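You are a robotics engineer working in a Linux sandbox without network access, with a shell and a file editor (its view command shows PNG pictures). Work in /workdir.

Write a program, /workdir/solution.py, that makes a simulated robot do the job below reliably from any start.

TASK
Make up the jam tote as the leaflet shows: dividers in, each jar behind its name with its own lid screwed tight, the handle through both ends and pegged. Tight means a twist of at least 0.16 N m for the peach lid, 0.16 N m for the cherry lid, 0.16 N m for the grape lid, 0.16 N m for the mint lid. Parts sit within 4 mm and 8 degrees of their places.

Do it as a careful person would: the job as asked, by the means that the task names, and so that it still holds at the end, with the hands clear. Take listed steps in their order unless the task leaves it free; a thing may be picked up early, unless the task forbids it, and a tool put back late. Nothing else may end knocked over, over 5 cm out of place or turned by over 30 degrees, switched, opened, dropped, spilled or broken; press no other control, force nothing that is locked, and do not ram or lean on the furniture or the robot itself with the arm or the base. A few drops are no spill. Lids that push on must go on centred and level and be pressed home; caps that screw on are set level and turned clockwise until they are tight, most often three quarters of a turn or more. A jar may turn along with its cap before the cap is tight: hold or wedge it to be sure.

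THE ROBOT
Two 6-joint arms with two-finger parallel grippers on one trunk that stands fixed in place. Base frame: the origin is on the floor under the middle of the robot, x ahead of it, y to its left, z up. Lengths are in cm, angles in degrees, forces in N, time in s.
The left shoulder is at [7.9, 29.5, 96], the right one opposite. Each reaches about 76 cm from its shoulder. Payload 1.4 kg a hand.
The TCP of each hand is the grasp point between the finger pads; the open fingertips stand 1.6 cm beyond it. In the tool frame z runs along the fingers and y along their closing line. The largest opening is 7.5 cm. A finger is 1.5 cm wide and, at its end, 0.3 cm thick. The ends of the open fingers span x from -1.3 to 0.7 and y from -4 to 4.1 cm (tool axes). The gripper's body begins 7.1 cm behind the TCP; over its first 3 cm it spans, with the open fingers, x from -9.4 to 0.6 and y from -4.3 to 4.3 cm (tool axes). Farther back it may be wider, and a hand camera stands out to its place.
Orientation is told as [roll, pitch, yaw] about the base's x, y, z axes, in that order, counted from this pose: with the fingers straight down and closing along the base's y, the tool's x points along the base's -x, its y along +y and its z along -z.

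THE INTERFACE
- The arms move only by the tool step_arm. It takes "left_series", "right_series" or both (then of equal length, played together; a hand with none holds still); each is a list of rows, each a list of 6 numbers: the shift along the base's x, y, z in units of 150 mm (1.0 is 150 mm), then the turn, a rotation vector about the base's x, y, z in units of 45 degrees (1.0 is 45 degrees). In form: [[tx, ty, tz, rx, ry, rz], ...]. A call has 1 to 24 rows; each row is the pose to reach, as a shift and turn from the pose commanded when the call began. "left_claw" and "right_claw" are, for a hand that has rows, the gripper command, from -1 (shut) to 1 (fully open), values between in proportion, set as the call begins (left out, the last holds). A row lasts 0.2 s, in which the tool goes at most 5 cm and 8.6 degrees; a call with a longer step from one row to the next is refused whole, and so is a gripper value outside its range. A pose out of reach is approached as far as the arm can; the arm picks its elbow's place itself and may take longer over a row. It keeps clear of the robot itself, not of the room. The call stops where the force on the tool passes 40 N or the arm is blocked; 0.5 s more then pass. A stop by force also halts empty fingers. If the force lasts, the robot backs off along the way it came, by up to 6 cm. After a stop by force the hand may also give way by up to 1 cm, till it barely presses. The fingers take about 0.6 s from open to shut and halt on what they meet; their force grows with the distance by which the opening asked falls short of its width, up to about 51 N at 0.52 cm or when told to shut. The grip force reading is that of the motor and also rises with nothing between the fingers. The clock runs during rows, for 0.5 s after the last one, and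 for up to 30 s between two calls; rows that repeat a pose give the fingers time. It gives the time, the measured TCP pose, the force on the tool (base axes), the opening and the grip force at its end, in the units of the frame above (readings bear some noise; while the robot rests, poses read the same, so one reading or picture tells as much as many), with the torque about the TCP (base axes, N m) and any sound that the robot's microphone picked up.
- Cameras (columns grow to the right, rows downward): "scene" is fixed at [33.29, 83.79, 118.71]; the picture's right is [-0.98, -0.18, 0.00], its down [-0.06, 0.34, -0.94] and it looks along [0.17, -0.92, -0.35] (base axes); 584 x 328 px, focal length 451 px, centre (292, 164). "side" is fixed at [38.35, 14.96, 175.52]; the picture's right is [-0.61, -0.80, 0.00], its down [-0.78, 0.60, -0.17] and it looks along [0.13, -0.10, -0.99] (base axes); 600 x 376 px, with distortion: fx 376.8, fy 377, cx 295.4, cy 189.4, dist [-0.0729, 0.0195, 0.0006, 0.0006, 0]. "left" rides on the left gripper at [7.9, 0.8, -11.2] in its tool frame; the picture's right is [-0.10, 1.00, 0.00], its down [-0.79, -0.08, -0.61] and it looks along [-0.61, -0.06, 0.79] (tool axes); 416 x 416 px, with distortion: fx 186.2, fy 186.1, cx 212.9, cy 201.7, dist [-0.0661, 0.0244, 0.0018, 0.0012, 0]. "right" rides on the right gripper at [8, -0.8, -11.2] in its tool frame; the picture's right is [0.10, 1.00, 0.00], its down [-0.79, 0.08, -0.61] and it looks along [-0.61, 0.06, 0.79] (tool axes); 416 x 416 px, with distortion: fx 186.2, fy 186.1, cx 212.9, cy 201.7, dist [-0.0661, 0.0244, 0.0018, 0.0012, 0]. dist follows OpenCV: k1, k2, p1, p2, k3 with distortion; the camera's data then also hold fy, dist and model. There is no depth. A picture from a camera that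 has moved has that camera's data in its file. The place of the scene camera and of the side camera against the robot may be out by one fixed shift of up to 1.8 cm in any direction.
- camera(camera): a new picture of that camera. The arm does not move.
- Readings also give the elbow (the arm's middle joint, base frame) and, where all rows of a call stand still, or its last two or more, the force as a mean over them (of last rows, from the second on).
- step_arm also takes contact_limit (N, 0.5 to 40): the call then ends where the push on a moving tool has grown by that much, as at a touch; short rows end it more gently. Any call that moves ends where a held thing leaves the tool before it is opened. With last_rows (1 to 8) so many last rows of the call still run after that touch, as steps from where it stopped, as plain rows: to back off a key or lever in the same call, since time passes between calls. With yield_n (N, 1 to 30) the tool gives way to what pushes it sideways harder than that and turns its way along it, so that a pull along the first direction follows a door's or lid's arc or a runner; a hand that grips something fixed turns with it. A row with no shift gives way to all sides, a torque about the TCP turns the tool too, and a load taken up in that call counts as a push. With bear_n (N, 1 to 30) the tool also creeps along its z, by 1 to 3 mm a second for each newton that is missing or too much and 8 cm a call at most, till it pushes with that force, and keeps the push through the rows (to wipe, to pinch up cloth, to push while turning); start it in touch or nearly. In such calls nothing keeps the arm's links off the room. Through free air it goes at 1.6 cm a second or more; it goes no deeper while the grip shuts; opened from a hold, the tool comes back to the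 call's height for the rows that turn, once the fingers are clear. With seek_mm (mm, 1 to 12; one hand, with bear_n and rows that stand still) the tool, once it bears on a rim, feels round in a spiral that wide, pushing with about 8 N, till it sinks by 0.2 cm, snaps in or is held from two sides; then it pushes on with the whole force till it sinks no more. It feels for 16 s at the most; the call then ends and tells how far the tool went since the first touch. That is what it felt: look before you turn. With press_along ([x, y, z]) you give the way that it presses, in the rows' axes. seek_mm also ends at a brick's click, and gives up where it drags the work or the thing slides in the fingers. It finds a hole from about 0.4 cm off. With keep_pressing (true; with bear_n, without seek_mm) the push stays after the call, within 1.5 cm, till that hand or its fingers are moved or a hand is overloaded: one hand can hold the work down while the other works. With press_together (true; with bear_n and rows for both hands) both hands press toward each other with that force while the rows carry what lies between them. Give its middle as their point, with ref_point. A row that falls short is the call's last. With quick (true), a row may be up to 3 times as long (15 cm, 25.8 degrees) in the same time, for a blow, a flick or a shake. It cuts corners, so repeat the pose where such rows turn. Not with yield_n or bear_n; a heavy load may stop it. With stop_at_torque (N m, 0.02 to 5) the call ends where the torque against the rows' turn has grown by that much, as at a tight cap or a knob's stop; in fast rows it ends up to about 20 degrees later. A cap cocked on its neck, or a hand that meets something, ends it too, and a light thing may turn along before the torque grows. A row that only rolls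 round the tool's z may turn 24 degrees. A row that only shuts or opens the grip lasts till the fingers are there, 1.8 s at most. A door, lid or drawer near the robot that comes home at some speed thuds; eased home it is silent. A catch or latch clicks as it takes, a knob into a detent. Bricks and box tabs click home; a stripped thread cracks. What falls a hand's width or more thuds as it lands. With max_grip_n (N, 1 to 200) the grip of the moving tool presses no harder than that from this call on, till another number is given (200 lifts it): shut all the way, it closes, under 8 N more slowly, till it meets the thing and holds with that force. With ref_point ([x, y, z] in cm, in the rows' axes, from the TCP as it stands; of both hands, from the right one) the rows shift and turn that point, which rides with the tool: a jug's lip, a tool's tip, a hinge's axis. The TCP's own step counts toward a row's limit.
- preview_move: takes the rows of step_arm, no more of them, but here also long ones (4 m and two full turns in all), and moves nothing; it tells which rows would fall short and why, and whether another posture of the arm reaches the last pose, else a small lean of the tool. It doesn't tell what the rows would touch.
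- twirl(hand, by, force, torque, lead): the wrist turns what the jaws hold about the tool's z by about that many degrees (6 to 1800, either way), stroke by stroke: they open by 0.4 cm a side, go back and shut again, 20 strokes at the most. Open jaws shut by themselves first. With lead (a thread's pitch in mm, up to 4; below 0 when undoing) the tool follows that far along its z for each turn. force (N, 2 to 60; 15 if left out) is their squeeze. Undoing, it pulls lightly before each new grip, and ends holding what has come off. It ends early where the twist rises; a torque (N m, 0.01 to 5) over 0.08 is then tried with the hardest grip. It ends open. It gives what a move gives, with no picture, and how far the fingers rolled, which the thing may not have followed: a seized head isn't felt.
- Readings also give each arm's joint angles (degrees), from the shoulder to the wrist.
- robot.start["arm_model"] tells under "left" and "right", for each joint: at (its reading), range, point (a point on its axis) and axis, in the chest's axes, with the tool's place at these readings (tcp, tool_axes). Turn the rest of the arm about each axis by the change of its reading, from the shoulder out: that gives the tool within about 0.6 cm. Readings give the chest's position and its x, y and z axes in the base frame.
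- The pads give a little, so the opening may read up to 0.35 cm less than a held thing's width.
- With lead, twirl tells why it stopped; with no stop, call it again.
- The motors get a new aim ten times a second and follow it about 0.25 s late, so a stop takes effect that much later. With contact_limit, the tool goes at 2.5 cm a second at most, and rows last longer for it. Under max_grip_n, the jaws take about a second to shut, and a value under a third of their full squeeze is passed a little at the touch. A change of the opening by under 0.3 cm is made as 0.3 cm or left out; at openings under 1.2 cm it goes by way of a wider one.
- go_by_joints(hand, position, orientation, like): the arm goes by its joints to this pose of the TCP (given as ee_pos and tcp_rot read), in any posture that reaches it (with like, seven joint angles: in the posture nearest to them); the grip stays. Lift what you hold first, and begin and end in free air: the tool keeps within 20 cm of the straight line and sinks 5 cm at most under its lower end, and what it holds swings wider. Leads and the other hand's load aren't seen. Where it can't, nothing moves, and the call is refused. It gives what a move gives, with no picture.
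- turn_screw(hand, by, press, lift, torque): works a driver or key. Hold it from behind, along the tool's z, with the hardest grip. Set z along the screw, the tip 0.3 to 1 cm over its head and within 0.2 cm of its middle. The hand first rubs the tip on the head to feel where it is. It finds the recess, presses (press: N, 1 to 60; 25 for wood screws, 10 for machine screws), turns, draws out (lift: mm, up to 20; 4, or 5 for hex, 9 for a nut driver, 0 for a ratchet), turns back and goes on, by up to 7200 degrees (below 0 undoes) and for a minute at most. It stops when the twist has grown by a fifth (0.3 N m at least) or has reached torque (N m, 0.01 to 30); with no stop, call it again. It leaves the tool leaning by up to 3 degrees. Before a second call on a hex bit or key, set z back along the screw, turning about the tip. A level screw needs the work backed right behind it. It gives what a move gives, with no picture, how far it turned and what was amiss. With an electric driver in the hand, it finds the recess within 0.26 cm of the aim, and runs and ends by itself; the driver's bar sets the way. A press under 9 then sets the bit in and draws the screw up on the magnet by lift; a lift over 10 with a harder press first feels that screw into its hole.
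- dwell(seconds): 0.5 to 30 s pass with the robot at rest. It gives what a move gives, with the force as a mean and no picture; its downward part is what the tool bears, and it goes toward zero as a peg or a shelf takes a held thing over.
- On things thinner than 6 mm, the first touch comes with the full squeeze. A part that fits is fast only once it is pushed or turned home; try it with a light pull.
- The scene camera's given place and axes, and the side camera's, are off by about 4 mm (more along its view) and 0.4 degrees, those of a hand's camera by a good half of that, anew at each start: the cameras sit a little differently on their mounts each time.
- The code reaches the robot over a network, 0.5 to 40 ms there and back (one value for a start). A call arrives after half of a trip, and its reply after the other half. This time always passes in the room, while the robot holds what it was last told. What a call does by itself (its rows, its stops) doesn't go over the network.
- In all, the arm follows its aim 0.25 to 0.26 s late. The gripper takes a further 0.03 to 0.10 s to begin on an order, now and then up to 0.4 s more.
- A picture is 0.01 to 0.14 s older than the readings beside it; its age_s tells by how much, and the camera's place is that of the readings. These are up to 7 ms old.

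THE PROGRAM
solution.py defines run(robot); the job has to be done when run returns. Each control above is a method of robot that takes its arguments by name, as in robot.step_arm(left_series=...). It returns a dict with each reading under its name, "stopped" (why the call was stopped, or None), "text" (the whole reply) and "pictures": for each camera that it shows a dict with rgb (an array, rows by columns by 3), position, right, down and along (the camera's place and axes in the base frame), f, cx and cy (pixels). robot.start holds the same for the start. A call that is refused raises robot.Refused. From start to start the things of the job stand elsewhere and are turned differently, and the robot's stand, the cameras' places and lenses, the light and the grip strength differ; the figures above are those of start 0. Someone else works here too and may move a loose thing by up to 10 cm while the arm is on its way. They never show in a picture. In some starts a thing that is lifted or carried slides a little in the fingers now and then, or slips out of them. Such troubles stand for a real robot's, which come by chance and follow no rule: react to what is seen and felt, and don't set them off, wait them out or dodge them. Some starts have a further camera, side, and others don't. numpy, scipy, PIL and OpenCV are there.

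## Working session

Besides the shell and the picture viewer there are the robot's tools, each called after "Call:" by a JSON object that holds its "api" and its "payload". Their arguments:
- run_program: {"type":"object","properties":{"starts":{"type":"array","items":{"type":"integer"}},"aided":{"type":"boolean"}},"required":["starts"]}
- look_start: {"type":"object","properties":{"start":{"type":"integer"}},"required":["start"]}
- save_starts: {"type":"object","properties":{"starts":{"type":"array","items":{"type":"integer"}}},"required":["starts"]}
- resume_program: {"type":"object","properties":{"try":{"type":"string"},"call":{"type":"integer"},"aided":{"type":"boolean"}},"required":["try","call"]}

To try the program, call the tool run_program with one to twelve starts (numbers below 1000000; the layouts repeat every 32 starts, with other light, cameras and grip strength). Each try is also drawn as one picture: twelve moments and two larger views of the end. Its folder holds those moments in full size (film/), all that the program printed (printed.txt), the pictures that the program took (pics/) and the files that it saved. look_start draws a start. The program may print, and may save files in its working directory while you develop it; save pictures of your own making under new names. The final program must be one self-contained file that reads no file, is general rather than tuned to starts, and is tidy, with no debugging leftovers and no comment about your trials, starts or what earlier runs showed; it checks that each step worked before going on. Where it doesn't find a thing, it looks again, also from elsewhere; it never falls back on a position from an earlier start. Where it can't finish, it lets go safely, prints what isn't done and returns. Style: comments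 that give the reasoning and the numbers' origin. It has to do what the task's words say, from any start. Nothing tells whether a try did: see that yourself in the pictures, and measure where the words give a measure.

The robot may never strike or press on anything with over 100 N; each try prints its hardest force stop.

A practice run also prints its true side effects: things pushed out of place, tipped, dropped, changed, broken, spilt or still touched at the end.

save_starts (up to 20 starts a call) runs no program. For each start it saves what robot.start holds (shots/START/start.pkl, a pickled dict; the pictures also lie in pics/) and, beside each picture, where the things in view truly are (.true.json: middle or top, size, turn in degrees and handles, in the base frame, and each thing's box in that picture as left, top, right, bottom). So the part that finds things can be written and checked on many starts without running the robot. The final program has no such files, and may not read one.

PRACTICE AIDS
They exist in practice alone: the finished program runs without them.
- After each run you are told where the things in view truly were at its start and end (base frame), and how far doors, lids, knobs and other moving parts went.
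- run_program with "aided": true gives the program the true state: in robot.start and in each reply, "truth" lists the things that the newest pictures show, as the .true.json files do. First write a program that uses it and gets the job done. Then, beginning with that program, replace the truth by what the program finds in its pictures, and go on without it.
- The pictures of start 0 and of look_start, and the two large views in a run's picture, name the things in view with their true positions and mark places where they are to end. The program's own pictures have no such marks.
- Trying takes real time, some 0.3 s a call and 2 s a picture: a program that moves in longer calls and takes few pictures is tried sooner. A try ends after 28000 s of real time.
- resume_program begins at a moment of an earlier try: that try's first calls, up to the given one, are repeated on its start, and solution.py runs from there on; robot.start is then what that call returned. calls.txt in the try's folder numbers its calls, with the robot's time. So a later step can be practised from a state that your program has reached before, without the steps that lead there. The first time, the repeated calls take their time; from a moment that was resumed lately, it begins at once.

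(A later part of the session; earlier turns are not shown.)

Call:
{"api": "run_program", "payload": {"starts": [0,4,5,8,9,11,14,1,2,6,3,7], "aided": true}}

```text
start 0: the program ran to its end; ended at 143 s after 83 calls; force stops 0; side effects: none; picture: runs/032_start0/film.png
truly, at the start (base frame, cm): divider middle [45.5, 13.5, 76.4], turned -90.0 degrees; divider middle [45.5, 8.5, 76.4], turned -90.0 degrees; peach jam jar middle [61.0, 28.5, 77.4], turned -90.0 degrees; cherry jam jar middle [45.0, 28.5, 77.4], turned -90.0 degrees; grape jam jar middle [53.0, 23.0, 77.4], turned -90.0 degrees; mint jam jar middle [67.5, 22.5, 77.4], turned -90.0 degrees; handle bar middle [67.5, 2.0, 76.6], turned -90.0 degrees; handle peg middle [45.5, 2.2, 76.6], turned -90.0 degrees; handle peg middle [45.5, -2.2, 76.6], turned -90.0 degrees; peach lid middle [53.0, -11.0, 75.4], turned -90.0 degrees; cherry lid middle [61.0, -16.5, 75.4], turned -90.0 degrees; grape lid middle [46.4, -9.5, 75.4], turned -173.0 degrees; mint lid middle [45.5, -16.8, 75.4], turned -90.0 degrees; wooden tote middle [56.0, 6.0, 81.1], turned -90.0 degrees; prep board middle [56.0, 6.0, 75.4], turned -90.0 degrees; orange t-shirt middle [61.1, 49.3, 77.2], its own corners (two of the hem, then the upper outer ends) [[61.6, 41.4, 74.1], [60.7, 48.6, 74.1], [70.9, 54.2, 74.1], [53.4, 43.8, 74.1]], the middle of its top edge [63.3, 57.7, 74.5], 21% lying open
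truly, at the end (base frame, cm): divider middle [44.1, 13.2, 76.4], turned -93.0 degrees; divider middle [43.8, 8.2, 76.4], turned -93.0 degrees; peach jam jar middle [60.3, 27.4, 77.4], turned -93.0 degrees; cherry jam jar middle [44.4, 28.2, 77.4], turned -93.0 degrees; grape jam jar middle [52.1, 22.3, 77.4], turned -93.0 degrees; mint jam jar middle [66.5, 21.1, 77.4], turned -93.0 degrees; handle bar middle [54.3, 5.5, 85.4], turned -93.0 degrees; handle peg middle [42.1, 19.7, 75.5], turned -51.0 degrees; handle peg middle [43.3, -2.5, 76.6], turned -93.0 degrees; peach lid middle [50.3, -11.7, 75.4], turned -93.0 degrees; cherry lid middle [58.0, -17.6, 75.4], turned -93.0 degrees; grape lid middle [43.8, -9.8, 75.4], turned -176.0 degrees; mint lid middle [42.5, -17.1, 75.4], turned -93.0 degrees
Trouble (peg the handle's left end): the tote was moved
Trouble (peg the handle's left end): a straight move is out of reach
Trouble (peg the handle's left end): a straight move is out of reach
Trouble (peg the handle's left end): a straight move is out of reach
Trouble (peg the handle's left end): a straight move is out of reach
Trouble (peg the handle's left end): a straight move is out of reach
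Trouble (clearing the left hand): a straight move is out of reach
Not done: peg the handle's left end; peg the handle's right end

start 4: the program ran to its end; ended at 240 s after 135 calls; force stops 0; side effects: none; picture: runs/032_start4/film.png
truly, at the start (base frame, cm): divider middle [45.5, 3.5, 76.4], turned -90.0 degrees; divider middle [45.5, -1.5, 76.4], turned -90.0 degrees; peach jam jar middle [61.0, 18.5, 77.4], turned -90.0 degrees; cherry jam jar middle [45.0, 18.5, 77.4], turned -90.0 degrees; grape jam jar middle [53.9, 11.6, 77.4], turned -111.0 degrees; mint jam jar middle [68.2, 11.8, 77.4], turned -31.0 degrees; handle bar middle [67.5, -8.0, 76.6], turned -90.0 degrees; handle peg middle [45.2, -6.1, 76.6], turned -98.0 degrees; handle peg middle [45.5, -12.2, 76.6], turned -90.0 degrees; peach lid middle [53.0, -21.0, 75.4], turned -90.0 degrees; cherry lid middle [61.0, -26.5, 75.4], turned -90.0 degrees; grape lid middle [44.5, -19.0, 75.4], turned -90.0 degrees; mint lid middle [45.5, -26.8, 75.4], turned -90.0 degrees; wooden tote middle [56.0, -4.0, 81.1], turned -90.0 degrees; prep board middle [56.0, -4.0, 75.4], turned -90.0 degrees; orange t-shirt middle [61.1, 39.3, 77.2], its own corners (two of the hem, then the upper outer ends) [[61.6, 31.4, 74.1], [60.7, 38.6, 74.1], [70.9, 44.2, 74.1], [53.4, 33.8, 74.1]], the middle of its top edge [63.3, 47.7, 74.5], 21% lying open
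truly, at the end (base frame, cm): divider middle [45.5, 3.5, 76.4], turned -90.0 degrees; divider middle [45.5, -1.5, 76.4], turned -90.0 degrees; peach jam jar middle [61.0, 18.5, 77.4], turned -90.0 degrees; cherry jam jar middle [45.0, 18.5, 77.4], turned -90.0 degrees; grape jam jar middle [53.9, 11.6, 77.4], turned -111.0 degrees; mint jam jar middle [68.2, 11.8, 77.4], turned -31.0 degrees; handle bar middle [55.9, -1.9, 85.4], turned -91.0 degrees; handle peg middle [56.1, 10.0, 85.8], turned -27.0 degrees; handle peg middle [55.7, -13.9, 85.8], turned -146.0 degrees; peach lid middle [53.0, -21.0, 75.4], turned -90.0 degrees; cherry lid middle [61.0, -26.5, 75.4], turned -90.0 degrees; grape lid middle [44.5, -19.0, 75.4], turned -90.0 degrees; mint lid middle [45.5, -26.8, 75.4], turned -90.0 degrees; orange t-shirt middle [61.1, 39.3, 77.2], its own corners (two of the hem, then the upper outer ends) [[61.6, 31.4, 74.1], [60.7, 38.6, 74.1], [70.9, 44.2, 74.1], [53.4, 33.8, 74.1]], the middle of its top edge [63.3, 47.7, 74.5], 21% lying open
Trouble (put the handle through both ends): the tote was moved
The tote is made up.

start 5: the program ran to its end; ended at 130 s after 70 calls; force stops 0; side effects: none; picture: runs/032_start5/film.png
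truly, at the start (base frame, cm): divider middle [45.5, 3.5, 76.4], turned -90.0 degrees; divider middle [45.5, -1.5, 76.4], turned -90.0 degrees; peach jam jar middle [61.0, 18.5, 77.4], turned -90.0 degrees; cherry jam jar middle [45.0, 18.5, 77.4], turned -90.0 degrees; grape jam jar middle [53.0, 13.0, 77.4], turned -90.0 degrees; mint jam jar middle [67.5, 12.5, 77.4], turned -90.0 degrees; handle bar middle [67.5, -8.0, 76.6], turned -90.0 degrees; handle peg middle [44.9, -5.9, 76.6], turned -75.0 degrees; handle peg middle [45.5, -12.2, 76.6], turned -90.0 degrees; peach lid middle [53.0, -21.0, 75.4], turned -90.0 degrees; cherry lid middle [61.0, -26.5, 75.4], turned -90.0 degrees; grape lid middle [43.2, -18.3, 75.4], turned -60.0 degrees; mint lid middle [45.5, -26.8, 75.4], turned -90.0 degrees; orange t-shirt middle [61.1, 39.3, 77.2], its own corners (two of the hem, then the upper outer ends) [[61.6, 31.4, 74.1], [60.7, 38.6, 74.1], [70.9, 44.2, 74.1], [53.4, 33.8, 74.1]], the middle of its top edge [63.3, 47.7, 74.5], 21% lying open
truly, at the end (base frame, cm): divider middle [45.5, 3.5, 76.4], turned -90.0 degrees; divider middle [45.5, -1.5, 76.4], turned -90.0 degrees; peach jam jar middle [61.0, 18.5, 77.4], turned -90.0 degrees; cherry jam jar middle [45.0, 18.5, 77.4], turned -90.0 degrees; grape jam jar middle [53.0, 13.0, 77.4], turned -90.0 degrees; mint jam jar middle [67.5, 12.5, 77.4], turned -90.0 degrees; handle bar middle [56.0, -4.0, 85.4], turned -90.0 degrees; handle peg middle [44.5, -4.6, 75.5], turned 15.0 degrees; handle peg middle [45.5, -12.2, 76.6], turned -90.0 degrees; peach lid middle [53.0, -21.0, 75.4], turned -90.0 degrees; cherry lid middle [61.0, -26.5, 75.4], turned -90.0 degrees; grape lid middle [43.2, -18.3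, 75.4], turned -60.0 degrees; mint lid middle [45.5, -26.8, 75.4], turned -90.0 degrees; orange t-shirt middle [61.1, 39.3, 77.2], its own corners (two of the hem, then the upper outer ends) [[61.6, 31.4, 74.1], [60.7, 38.6, 74.1], [70.9, 44.2, 74.1], [53.4, 33.8, 74.1]], the middle of its top edge [63.3, 47.7, 74.5], 21% lying open
Trouble (peg the handle's left end): the peg was moved
Trouble (peg the handle's left end): a straight move is out of reach
Trouble (peg the handle's left end): a straight move is out of reach
Trouble (peg the handle's left end): a straight move is out of reach
Trouble (peg the handle's left end): a straight move is out of reach
Trouble (peg the handle's left end): a straight move is out of reach
Trouble (clearing the left hand): a straight move is out of reach
Not done: peg the handle's left end; peg the handle's right end

start 8: the program ran to its end; ended at 243 s after 135 calls; force stops 0; side effects: none; picture: runs/032_start8/film.png
truly, at the start (base frame, cm): divider middle [45.5, 3.5, 76.4], turned -90.0 degrees; divider middle [45.5, -1.5, 76.4], turned -90.0 degrees; peach jam jar middle [61.0, 18.5, 77.4], turned -90.0 degrees; cherry jam jar middle [46.8, 20.1, 77.4], turned 71.0 degrees; grape jam jar middle [53.0, 13.0, 77.4], turned -90.0 degrees; mint jam jar middle [67.5, 12.5, 77.4], turned -90.0 degrees; handle bar middle [67.5, -8.0, 76.6], turned -90.0 degrees; handle peg middle [46.5, -6.0, 76.6], turned 25.0 degrees; handle peg middle [45.5, -12.2, 76.6], turned -90.0 degrees; peach lid middle [53.0, -21.0, 75.4], turned -90.0 degrees; cherry lid middle [61.0, -26.5, 75.4], turned -90.0 degrees; grape lid middle [44.5, -19.0, 75.4], turned -90.0 degrees; mint lid middle [45.5, -26.8, 75.4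], turned -90.0 degrees; orange t-shirt middle [61.1, 39.3, 77.2], its own corners (two of the hem, then the upper outer ends) [[61.6, 31.4, 74.1], [60.7, 38.6, 74.1], [70.9, 44.2, 74.1], [53.4, 33.8, 74.1]], the middle of its top edge [63.3, 47.7, 74.5], 21% lying open
truly, at the end (base frame, cm): divider middle [45.5, 3.5, 76.4], turned -90.0 degrees; divider middle [45.5, -1.5, 76.4], turned -90.0 degrees; peach jam jar middle [61.0, 18.5, 77.4], turned -90.0 degrees; cherry jam jar middle [46.8, 20.1, 77.4], turned 71.0 degrees; grape jam jar middle [53.0, 13.0, 77.4], turned -90.0 degrees; mint jam jar middle [67.5, 12.5, 77.4], turned -90.0 degrees; handle bar middle [55.9, -3.8, 85.4], turned -90.0 degrees; handle peg middle [55.9, 8.1, 85.8], turned 56.0 degrees; handle peg middle [55.9, -15.8, 85.9], turned -154.0 degrees; peach lid middle [53.0, -21.0, 75.4], turned -90.0 degrees; cherry lid middle [61.0, -26.5, 75.4], turned -90.0 degrees; grape lid middle [44.5, -19.0, 75.4], turned -90.0 degrees; mint lid middle [45.5, -26.8, 75.4], turned -90.0 degrees; orange t-shirt middle [61.1, 39.3, 77.2], its own corners (two of the hem, then the upper outer ends) [[61.6, 31.4, 74.1], [60.7, 38.6, 74.1], [70.9, 44.2, 74.1], [53.4, 33.8, 74.1]], the middle of its top edge [63.3, 47.7, 74.5], 21% lying open; wooden tote middle [55.9, -4.0, 81.1], turned -90.0 degrees
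The tote is made up.

start 9: the program ran to its end; ended at 144 s after 84 calls; force stops 0; side effects: none; picture: runs/032_start9/film.png
truly, at the start (base frame, cm): divider middle [45.5, 3.5, 76.4], turned -90.0 degrees; divider middle [45.5, -1.5, 76.4], turned -90.0 degrees; peach jam jar middle [61.0, 18.5, 77.4], turned -90.0 degrees; cherry jam jar middle [45.0, 18.5, 77.4], turned -90.0 degrees; grape jam jar middle [53.0, 13.0, 77.4], turned -90.0 degrees; mint jam jar middle [67.5, 12.5, 77.4], turned -90.0 degrees; handle bar middle [67.5, -8.0, 76.6], turned -90.0 degrees; handle peg middle [48.7, -7.1, 75.4], turned -91.0 degrees; handle peg middle [47.2, -12.3, 76.6], turned -26.0 degrees; peach lid middle [53.0, -21.0, 75.4], turned -90.0 degrees; cherry lid middle [60.2, -24.7, 75.4], turned -170.0 degrees; grape lid middle [44.5, -19.0, 75.4], turned -90.0 degrees; mint lid middle [45.5, -26.8, 75.4], turned -90.0 degrees; orange t-shirt middle [61.1, 39.3, 77.2], its own corners (two of the hem, then the upper outer ends) [[61.6, 31.4, 74.1], [60.7, 38.6, 74.1], [70.9, 44.2, 74.1], [53.4, 33.8, 74.1]], the middle of its top edge [63.3, 47.7, 74.5], 21% lying open
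truly, at the end (base frame, cm): divider middle [45.5, 3.5, 76.4], turned -90.0 degrees; divider middle [45.5, -1.5, 76.4], turned -90.0 degrees; peach jam jar middle [61.0, 18.5, 77.4], turned -90.0 degrees; cherry jam jar middle [45.0, 18.5, 77.4], turned -90.0 degrees; grape jam jar middle [53.0, 13.0, 77.4], turned -90.0 degrees; mint jam jar middle [67.5, 12.5, 77.4], turned -90.0 degrees; handle bar middle [55.9, -4.0, 85.4], turned -90.0 degrees; handle peg middle [48.7, -7.1, 75.4], turned -91.0 degrees; handle peg middle [47.2, -12.3, 76.6], turned -27.0 degrees; peach lid middle [53.0, -21.0, 75.4], turned -90.0 degrees; cherry lid middle [60.2, -24.7, 75.4], turned -170.0 degrees; grape lid middle [44.5, -19.0, 75.4], turned -90.0 degrees; mint lid middle [45.5, -26.8, 75.4], turned -90.0 degrees; orange t-shirt middle [61.1, 39.3, 77.2], its own corners (two of the hem, then the upper outer ends) [[61.6, 31.4, 74.1], [60.7, 38.6, 74.1], [70.9, 44.2, 74.1], [53.4, 33.8, 74.1]], the middle of its top edge [63.3, 47.7, 74.5], 21% lying open; wooden tote middle [56.0, -4.0, 81.1], turned -90.0 degrees
Trouble (peg the handle's left end): the peg is out of reach
Trouble (peg the handle's left end): the peg is out of reach
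Trouble (peg the handle's left end): the peg is out of reach
Trouble (peg the handle's left end): the peg is out of reach
Trouble (peg the handle's left end): the peg is out of reach
Trouble (peg the handle's left end): the peg is out of reach
Not done: peg the handle's left end; peg the handle's right end

start 11: the program ran to its end; ended at 188 s after 105 calls; force stops 0; side effects: none; picture: runs/032_start11/film.png
truly, at the start (base frame, cm): divider middle [45.5, 3.5, 76.4], turned -90.0 degrees; divider middle [45.5, -1.5, 76.4], turned -90.0 degrees; peach jam jar middle [60.7, 19.9, 77.4], turned -177.0 degrees; cherry jam jar middle [45.0, 18.5, 77.4], turned -90.0 degrees; grape jam jar middle [53.0, 13.0, 77.4], turned -90.0 degrees; mint jam jar middle [67.5, 12.5, 77.4], turned -90.0 degrees; handle bar middle [67.5, -8.0, 76.6], turned -90.0 degrees; handle peg middle [45.5, -7.8, 76.6], turned -90.0 degrees; handle peg middle [49.0, -13.7, 75.4], turned -61.0 degrees; peach lid middle [54.3, -19.8, 75.4], turned 57.0 degrees; cherry lid middle [61.0, -26.5, 75.4], turned -90.0 degrees; grape lid middle [44.5, -19.0, 75.4], turned -90.0 degrees; mint lid middle [45.5, -26.8, 75.4], turned -90.0 degrees; orange t-shirt middle [61.1, 39.3, 77.2], its own corners (two of the hem, then the upper outer ends) [[61.6, 31.4, 74.1], [60.7, 38.6, 74.1], [70.9, 44.2, 74.1], [53.4, 33.8, 74.1]], the middle of its top edge [63.3, 47.7, 74.5], 21% lying open; wooden tote middle [56.0, -4.0, 81.1], turned -90.0 degrees; prep board middle [56.0, -4.0, 75.4], turned -90.0 degrees
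truly, at the end (base frame, cm): divider middle [45.5, 3.5, 76.4], turned -90.0 degrees; divider middle [45.5, -1.5, 76.4], turned -90.0 degrees; peach jam jar middle [60.7, 19.9, 77.4], turned -177.0 degrees; cherry jam jar middle [45.0, 18.5, 77.4], turned -90.0 degrees; grape jam jar middle [53.0, 13.0, 77.4], turned -90.0 degrees; mint jam jar middle [67.5, 12.5, 77.4], turned -90.0 degrees; handle bar middle [55.9, -3.9, 85.4], turned -90.0 degrees; handle peg middle [55.9, 8.0, 85.8], turned -47.0 degrees; handle peg middle [49.0, -13.7, 75.5], turned -61.0 degrees; peach lid middle [54.3, -19.8, 75.4], turned 57.0 degrees; cherry lid middle [61.0, -26.5, 75.4], turned -90.0 degrees; grape lid middle [44.5, -19.0, 75.4], turned -90.0 degrees; mint lid middle [45.5, -26.8, 75.4], turned -90.0 degrees; orange t-shirt middle [61.1, 39.3, 77.2], its own corners (two of the hem, then the upper outer ends) [[61.6, 31.4, 74.1], [60.7, 38.6, 74.1], [70.9, 44.2, 74.1], [53.4, 33.8, 74.1]], the middle of its top edge [63.3, 47.7, 74.5], 21% lying open; wooden tote middle [56.0, -4.0, 81.1], turned -90.0 degrees
Trouble (peg the handle's right end): the peg is out of reach
Trouble (peg the handle's right end): the peg is out of reach
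Trouble (peg the handle's right end): the peg is out of reach
Trouble (peg the handle's right end): the peg is out of reach
Trouble (peg the handle's right end): the peg is out of reach
Trouble (peg the handle's right end): the peg is out of reach
Not done: peg the handle's right end

start 14: the program ran to its end; ended at 89 s after 41 calls; force stops 0; side effects: none; picture: runs/032_start14/film.png
truly, at the start (base frame, cm): divider middle [45.5, 8.5, 76.4], turned -90.0 degrees; divider middle [45.5, 3.5, 76.4], turned -90.0 degrees; peach jam jar middle [61.0, 23.5, 77.4], turned -90.0 degrees; cherry jam jar middle [45.0, 23.5, 77.4], turned -90.0 degrees; grape jam jar middle [53.0, 18.0, 77.4], turned -90.0 degrees; mint jam jar middle [67.5, 17.5, 77.4], turned -90.0 degrees; handle bar middle [67.5, -3.0, 76.6], turned -90.0 degrees; handle peg middle [47.0, -1.2, 76.6], turned 118.0 degrees; handle peg middle [45.5, -7.2, 76.6], turned -90.0 degrees; peach lid middle [53.0, -16.0, 75.4], turned -90.0 degrees; cherry lid middle [61.0, -21.5, 75.4], turned -90.0 degrees; grape lid middle [45.6, -15.3, 75.4], turned -70.0 degrees; mint lid middle [45.5, -21.8, 75.4], turned -90.0 degrees; orange t-shirt middle [61.1, 44.3, 77.2], its own corners (two of the hem, then the upper outer ends) [[61.6, 36.4, 74.1], [60.7, 43.6, 74.1], [70.9, 49.2, 74.1], [53.4, 38.8, 74.1]], the middle of its top edge [63.3, 52.7, 74.5], 21% lying open
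truly, at the end (base frame, cm): divider middle [45.5, 8.5, 76.4], turned -90.0 degrees; divider middle [45.5, 3.5, 76.4], turned -90.0 degrees; peach jam jar middle [61.0, 23.5, 77.4], turned -90.0 degrees; cherry jam jar middle [45.0, 23.5, 77.4], turned -90.0 degrees; grape jam jar middle [53.0, 18.0, 77.4], turned -90.0 degrees; mint jam jar middle [67.5, 17.5, 77.4], turned -90.0 degrees; handle bar middle [70.6, -13.1, 75.5], turned -92.0 degrees; handle peg middle [47.0, -1.2, 76.6], turned 118.0 degrees; handle peg middle [45.5, -7.2, 76.6], turned -90.0 degrees; peach lid middle [53.0, -16.0, 75.4], turned -90.0 degrees; cherry lid middle [61.0, -21.5, 75.4], turned -90.0 degrees; grape lid middle [45.6, -15.3, 75.4], turned -70.0 degrees; mint lid middle [45.5, -21.8, 75.4], turned -90.0 degrees; orange t-shirt middle [61.1, 44.3, 77.2], its own corners (two of the hem, then the upper outer ends) [[61.6, 36.4, 74.1], [60.7, 43.6, 74.1], [70.9, 49.2, 74.1], [53.4, 38.8, 74.1]], the middle of its top edge [63.3, 52.7, 74.5], 21% lying open
Trouble (put the handle through both ends): the move with the handle went wrong: it slipped out
Trouble (put the handle through both ends): the handle is out of reach
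Trouble (put the handle through both ends): the handle is out of reach
Trouble (put the handle through both ends): the handle is out of reach
Trouble (put the handle through both ends): the handle is out of reach
Trouble (put the handle through both ends): the handle is out of reach
Not done: put the handle through both ends; peg the handle's left end; peg the handle's right end

start 1: the program ran to its end; ended at 669 s after 330 calls; force stops 0; side effects: none; picture: runs/032_start1/film.png
truly, at the start (base frame, cm): divider middle [45.5, 3.5, 76.4], turned -90.0 degrees; divider middle [45.5, -1.5, 76.4], turned -90.0 degrees; peach jam jar middle [61.0, 18.5, 77.4], turned -90.0 degrees; cherry jam jar middle [43.7, 17.3, 77.4], turned -106.0 degrees; grape jam jar middle [53.0, 13.0, 77.4], turned -90.0 degrees; mint jam jar middle [67.5, 12.5, 77.4], turned -90.0 degrees; handle bar middle [67.5, -8.0, 76.6], turned -90.0 degrees; handle peg middle [45.5, -7.8, 76.6], turned -90.0 degrees; handle peg middle [45.5, -12.2, 76.6], turned -90.0 degrees; peach lid middle [53.0, -21.0, 75.4], turned -90.0 degrees; cherry lid middle [61.0, -26.5, 75.4], turned -90.0 degrees; grape lid middle [44.5, -19.0, 75.4], turned -90.0 degrees; mint lid middle [45.5, -26.8, 75.4], turned -90.0 degrees; wooden tote middle [56.0, -4.0, 81.1], turned -90.0 degrees; prep board middle [56.0, -4.0, 75.4], turned -90.0 degrees; orange t-shirt middle [61.1, 39.3, 77.2], its own corners (two of the hem, then the upper outer ends) [[61.6, 31.4, 74.1], [60.7, 38.6, 74.1], [70.9, 44.2, 74.1], [53.4, 33.8, 74.1]], the middle of its top edge [63.3, 47.7, 74.5], 21% lying open
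truly, at the end (base frame, cm): divider middle [45.5, 3.5, 76.4], turned -90.0 degrees; divider middle [45.5, -1.5, 76.4], turned -90.0 degrees; peach jam jar middle [55.8, 4.2, 78.0], turned -58.0 degrees; cherry jam jar middle [43.7, 17.3, 77.4], turned -106.0 degrees; grape jam jar middle [53.0, 13.0, 77.4], turned -90.0 degrees; mint jam jar middle [67.5, 12.5, 77.4], turned -90.0 degrees; handle bar middle [67.5, -8.0, 76.6], turned -90.0 degrees; handle peg middle [45.5, -7.8, 76.6], turned -90.0 degrees; handle peg middle [45.5, -12.2, 76.6], turned -90.0 degrees; peach lid middle [55.8, 4.2, 80.3], turned 162.0 degrees; cherry lid middle [61.0, -26.5, 75.4], turned -90.0 degrees; grape lid middle [44.5, -19.0, 75.4], turned -90.0 degrees; mint lid middle [45.5, -26.8, 75.4], turned -90.0 degrees; orange t-shirt middle [61.1, 39.3, 77.2], its own corners (two of the hem, then the upper outer ends) [[61.6, 31.4, 74.1], [60.7, 38.6, 74.1], [70.9, 44.2, 74.1], [53.4, 33.8, 74.1]], the middle of its top edge [63.3, 47.7, 74.5], 21% lying open; wooden tote middle [55.9, -3.9, 81.1], turned -90.0 degrees
Trouble (screw the peach lid tight): the peach lid does not get tight
Trouble (screw the peach lid tight): the peach lid does not get tight
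Trouble (screw the peach lid tight): the peach lid does not get tight
Trouble (screw the peach lid tight): the peach lid does not get tight
Trouble (screw the peach lid tight): the peach lid does not get tight
Trouble (screw the peach lid tight): the peach lid does not get tight
Not done: screw the peach lid tight

start 2: the program ran to its end; ended at 566 s after 283 calls; force stops 0; side effects: none; picture: runs/032_start2/film.png
truly, at the start (base frame, cm): divider middle [45.5, 3.5, 76.4], turned -90.0 degrees; divider middle [45.5, -1.5, 76.4], turned -90.0 degrees; peach jam jar middle [61.0, 18.5, 77.4], turned -90.0 degrees; cherry jam jar middle [45.0, 18.5, 77.4], turned -90.0 degrees; grape jam jar middle [53.1, 11.4, 77.4], turned 81.0 degrees; mint jam jar middle [67.5, 12.5, 77.4], turned -90.0 degrees; handle bar middle [67.5, -8.0, 76.6], turned -90.0 degrees; handle peg middle [45.5, -7.8, 76.6], turned -90.0 degrees; handle peg middle [45.5, -12.2, 76.6], turned -90.0 degrees; peach lid middle [53.0, -21.0, 75.4], turned -90.0 degrees; cherry lid middle [61.0, -26.5, 75.4], turned -90.0 degrees; grape lid middle [46.1, -20.1, 75.4], turned 139.0 degrees; mint lid middle [45.5, -26.8, 75.4], turned -90.0 degrees; wooden tote middle [56.0, -4.0, 81.1], turned -90.0 degrees; prep board middle [56.0, -4.0, 75.4], turned -90.0 degrees; orange t-shirt middle [61.1, 39.3, 77.2], its own corners (two of the hem, then the upper outer ends) [[61.6, 31.4, 74.1], [60.7, 38.6, 74.1], [70.9, 44.2, 74.1], [53.4, 33.8, 74.1]], the middle of its top edge [63.3, 47.7, 74.5], 21% lying open
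truly, at the end (base frame, cm): divider middle [45.5, 3.5, 76.4], turned -90.0 degrees; divider middle [45.5, -1.5, 76.4], turned -90.0 degrees; peach jam jar middle [57.7, 7.6, 78.0], turned 157.0 degrees; cherry jam jar middle [45.0, 18.5, 77.4], turned -90.0 degrees; grape jam jar middle [52.7, 13.6, 77.4], turned 98.0 degrees; mint jam jar middle [67.5, 12.5, 77.4], turned -90.0 degrees; handle bar middle [67.5, -8.0, 76.6], turned -90.0 degrees; handle peg middle [45.5, -7.8, 76.6], turned -90.0 degrees; handle peg middle [45.5, -12.2, 76.6], turned -90.0 degrees; peach lid middle [57.7, 7.6, 80.3], turned 21.0 degrees; cherry lid middle [61.0, -26.5, 75.4], turned -90.0 degrees; grape lid middle [46.1, -20.1, 75.4], turned 139.0 degrees; mint lid middle [45.5, -26.8, 75.4], turned -90.0 degrees; orange t-shirt middle [61.1, 39.3, 77.2], its own corners (two of the hem, then the upper outer ends) [[61.6, 31.4, 74.1], [60.7, 38.6, 74.1], [70.9, 44.2, 74.1], [53.4, 33.8, 74.1]], the middle of its top edge [63.3, 47.7, 74.5], 21% lying open
Trouble (screw the peach lid tight): the fingers missed the peach lid
Trouble (screw the peach lid tight): a straight move is out of reach
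Trouble (screw the peach lid tight): a straight move is out of reach
Trouble (screw the peach lid tight): a straight move is out of reach
Trouble (screw the peach lid tight): a straight move is out of reach
Trouble (screw the peach lid tight): a straight move is out of reach
Trouble (clearing the left hand): a straight move is out of reach
Not done: screw the peach lid tight

start 6: the program ran to its end; ended at 285 s after 137 calls; force stops 0; side effects: none; picture: runs/032_start6/film.png
truly, at the start (base frame, cm): divider middle [45.5, 3.5, 76.4], turned -90.0 degrees; divider middle [45.5, -1.5, 76.4], turned -90.0 degrees; peach jam jar middle [62.2, 18.3, 77.4], turned -177.0 degrees; cherry jam jar middle [45.0, 18.5, 77.4], turned -90.0 degrees; grape jam jar middle [53.0, 13.0, 77.4], turned -90.0 degrees; mint jam jar middle [67.5, 12.5, 77.4], turned -90.0 degrees; handle bar middle [67.5, -8.0, 76.6], turned -90.0 degrees; handle peg middle [45.5, -7.8, 76.6], turned -90.0 degrees; handle peg middle [45.5, -12.2, 76.6], turned -90.0 degrees; peach lid middle [53.0, -21.0, 75.4], turned -90.0 degrees; cherry lid middle [61.0, -26.5, 75.4], turned -90.0 degrees; grape lid middle [45.7, -17.3, 75.4], turned -62.0 degrees; mint lid middle [45.5, -26.8, 75.4], turned -90.0 degrees; wooden tote middle [56.0, -4.0, 81.1], turned -90.0 degrees; orange t-shirt middle [61.1, 39.3, 77.2], its own corners (two of the hem, then the upper outer ends) [[61.6, 31.4, 74.1], [60.7, 38.6, 74.1], [70.9, 44.2, 74.1], [53.4, 33.8, 74.1]], the middle of its top edge [63.3, 47.7, 74.5], 21% lying open; prep board middle [56.0, -4.0, 75.4], turned -90.0 degrees
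truly, at the end (base frame, cm): divider middle [45.5, 3.5, 76.4], turned -90.0 degrees; divider middle [45.5, -1.5, 76.4], turned -90.0 degrees; peach jam jar middle [57.4, 7.4, 78.0], turned 67.0 degrees; cherry jam jar middle [45.0, 18.5, 77.4], turned -90.0 degrees; grape jam jar middle [53.0, 13.0, 77.4], turned -90.0 degrees; mint jam jar middle [67.5, 12.5, 77.4], turned -90.0 degrees; handle bar middle [67.5, -8.0, 76.6], turned -90.0 degrees; handle peg middle [45.5, -7.8, 76.6], turned -90.0 degrees; handle peg middle [45.5, -12.2, 76.6], turned -90.0 degrees; peach lid middle [57.4, 7.4, 80.4], turned 97.0 degrees; cherry lid middle [61.0, -26.5, 75.4], turned -90.0 degrees; grape lid middle [45.7, -17.3, 75.4], turned -62.0 degrees; mint lid middle [45.5, -26.8, 75.4], turned -90.0 degrees; orange t-shirt middle [61.1, 39.3, 77.2], its own corners (two of the hem, then the upper outer ends) [[61.6, 31.4, 74.1], [60.7, 38.6, 74.1], [70.9, 44.2, 74.1], [53.4, 33.8, 74.1]], the middle of its top edge [63.3, 47.7, 74.5], 21% lying open
Trouble (screw the peach lid tight): the fingers missed the peach lid
Trouble (screw the peach lid tight): the fingers missed the peach lid
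Trouble (screw the peach lid tight): a straight move is out of reach
Trouble (screw the peach lid tight): a straight move is out of reach
Trouble (screw the peach lid tight): a straight move is out of reach
Trouble (screw the peach lid tight): a straight move is out of reach
Trouble (clearing the left hand): a straight move is out of reach
Not done: screw the peach lid tight

start 3: the program ran to its end; ended at 283 s after 142 calls; force stops 0; side effects: none; picture: runs/032_start3/film.png
truly, at the start (base frame, cm): divider middle [45.5, 13.5, 76.4], turned -90.0 degrees; divider middle [45.5, 8.5, 76.4], turned -90.0 degrees; peach jam jar middle [61.0, 28.5, 77.4], turned -90.0 degrees; cherry jam jar middle [44.5, 27.1, 77.4], turned 159.0 degrees; grape jam jar middle [53.0, 23.0, 77.4], turned -90.0 degrees; mint jam jar middle [67.5, 22.5, 77.4], turned -90.0 degrees; handle bar middle [67.5, 2.0, 76.6], turned -90.0 degrees; handle peg middle [45.5, 2.2, 76.6], turned -90.0 degrees; handle peg middle [45.5, -2.2, 76.6], turned -90.0 degrees; peach lid middle [53.0, -11.0, 75.4], turned -90.0 degrees; cherry lid middle [61.0, -16.5, 75.4], turned -90.0 degrees; grape lid middle [44.5, -9.0, 75.4], turned -90.0 degrees; mint lid middle [45.5, -16.8, 75.4], turned -90.0 degrees; wooden tote middle [56.0, 6.0, 81.1], turned -90.0 degrees; prep board middle [56.0, 6.0, 75.4], turned -90.0 degrees
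truly, at the end (base frame, cm): divider middle [45.5, 13.5, 76.4], turned -90.0 degrees; divider middle [45.5, 8.5, 76.4], turned -90.0 degrees; peach jam jar middle [61.0, 28.5, 77.4], turned -90.0 degrees; cherry jam jar middle [44.5, 27.1, 77.4], turned 159.0 degrees; grape jam jar middle [53.0, 23.0, 77.4], turned -90.0 degrees; mint jam jar middle [56.3, -1.3, 78.0], turned -174.0 degrees; handle bar middle [67.5, 2.0, 76.6], turned -90.0 degrees; handle peg middle [45.5, 2.2, 76.6], turned -90.0 degrees; handle peg middle [45.5, -2.2, 76.6], turned -90.0 degrees; peach lid middle [53.0, -11.0, 75.4], turned -90.0 degrees; cherry lid middle [61.0, -16.5, 75.4], turned -90.0 degrees; grape lid middle [44.5, -9.0, 75.4], turned -90.0 degrees; mint lid middle [56.3, -1.3, 80.3], turned -40.0 degrees; orange t-shirt middle [61.1, 49.3, 77.2], its own corners (two of the hem, then the upper outer ends) [[61.5, 41.4, 74.1], [60.7, 48.6, 74.1], [70.9, 54.2, 74.1], [53.4, 43.8, 74.1]], the middle of its top edge [63.3, 57.7, 74.5], 21% lying open; wooden tote middle [56.1, 5.9, 81.1], turned -90.0 degrees; prep board middle [56.0, 6.0, 75.4], turned -90.0 degrees
Trouble (put the mint jar behind its name): the mint jar was moved
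Trouble (screw the mint lid tight): the mint lid is not on its jar
Trouble (screw the mint lid tight): the mint lid is not on its jar
Trouble (screw the mint lid tight): a straight move is out of reach
Trouble (screw the mint lid tight): a straight move is out of reach
Trouble (screw the mint lid tight): a straight move is out of reach
Trouble (screw the mint lid tight): a straight move is out of reach
Trouble (clearing the right hand): a straight move is out of reach
Not done: screw the mint lid tight

start 7: the program ran to its end; ended at 186 s after 87 calls; force stops 0; side effects: none; picture: runs/032_start7/film.png
truly, at the start (base frame, cm): divider middle [45.5, 3.5, 76.4], turned -90.0 degrees; divider middle [45.5, -1.5, 76.4], turned -90.0 degrees; peach jam jar middle [61.0, 18.5, 77.4], turned -90.0 degrees; cherry jam jar middle [45.0, 18.5, 77.4], turned -90.0 degrees; grape jam jar middle [53.0, 13.0, 77.4], turned -90.0 degrees; mint jam jar middle [67.5, 12.5, 77.4], turned -90.0 degrees; handle bar middle [67.5, -8.0, 76.6], turned -90.0 degrees; handle peg middle [45.5, -7.8, 76.6], turned -90.0 degrees; handle peg middle [45.5, -12.2, 76.6], turned -90.0 degrees; peach lid middle [53.0, -21.0, 75.4], turned -90.0 degrees; cherry lid middle [61.0, -26.5, 75.4], turned -90.0 degrees; grape lid middle [43.6, -19.8, 75.4], turned -85.0 degrees; mint lid middle [45.5, -26.8, 75.4], turned -90.0 degrees; wooden tote middle [56.0, -4.0, 81.1], turned -90.0 degrees; prep board middle [56.0, -4.0, 75.4], turned -90.0 degrees; orange t-shirt middle [61.1, 39.3, 77.2], its own corners (two of the hem, then the upper outer ends) [[61.6, 31.4, 74.1], [60.7, 38.6, 74.1], [70.9, 44.2, 74.1], [53.4, 33.8, 74.1]], the middle of its top edge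 [63.3, 47.7, 74.5], 21% lying open
truly, at the end (base frame, cm): divider middle [45.5, 3.5, 76.4], turned -90.0 degrees; divider middle [45.5, -1.5, 76.4], turned -90.0 degrees; peach jam jar middle [61.0, 18.5, 77.4], turned -90.0 degrees; cherry jam jar middle [45.0, 18.5, 77.4], turned -90.0 degrees; grape jam jar middle [55.8, -6.5, 78.0], turned -141.0 degrees; mint jam jar middle [67.5, 12.5, 77.4], turned -90.0 degrees; handle bar middle [67.5, -8.0, 76.6], turned -90.0 degrees; handle peg middle [45.5, -7.8, 76.6], turned -90.0 degrees; handle peg middle [45.5, -12.2, 76.6], turned -90.0 degrees; peach lid middle [53.0, -21.0, 75.4], turned -90.0 degrees; cherry lid middle [61.0, -26.5, 75.4], turned -90.0 degrees; grape lid middle [55.8, -6.5, 80.6], turned -132.0 degrees; mint lid middle [45.5, -26.8, 75.4], turned -90.0 degrees; orange t-shirt middle [61.1, 39.3, 77.2], its own corners (two of the hem, then the upper outer ends) [[61.6, 31.4, 74.1], [60.7, 38.6, 74.1], [70.9, 44.2, 74.1], [53.4, 33.8, 74.1]], the middle of its top edge [63.3, 47.7, 74.5], 21% lying open
Trouble (screw the grape lid tight): the grape lid is not on its jar
Trouble (screw the grape lid tight): the grape lid is not on its jar
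Trouble (screw the grape lid tight): a straight move is out of reach
Trouble (screw the grape lid tight): a straight move is out of reach
Trouble (screw the grape lid tight): a straight move is out of reach
Trouble (screw the grape lid tight): a straight move is out of reach
Trouble (clearing the right hand): a straight move is out of reach
Not done: screw the grape lid tight
```

```bash
cd /workdir; ls runs | tail -20; wc -l src/*.py
```

```text
027_start0
028_start0
029_start0
030_start0
031_start3
031_start5
031_start6
031_start7
032_start0
032_start1
032_start11
032_start14
032_start2
032_start3
032_start4
032_start5
032_start6
032_start7
032_start8
032_start9
   106 src/10_math.py
   139 src/20_shapes.py
   119 src/30_things.py
   283 src/40_vision.py
   100 src/50_kinematics.py
   254 src/60_arm.py
   229 src/70_world.py
   144 src/75_paths.py
   117 src/80_looking.py
   333 src/85_handling.py
   171 src/87_lids.py
   116 src/88_handle.py
   125 src/90_job.py
  2236 total
```

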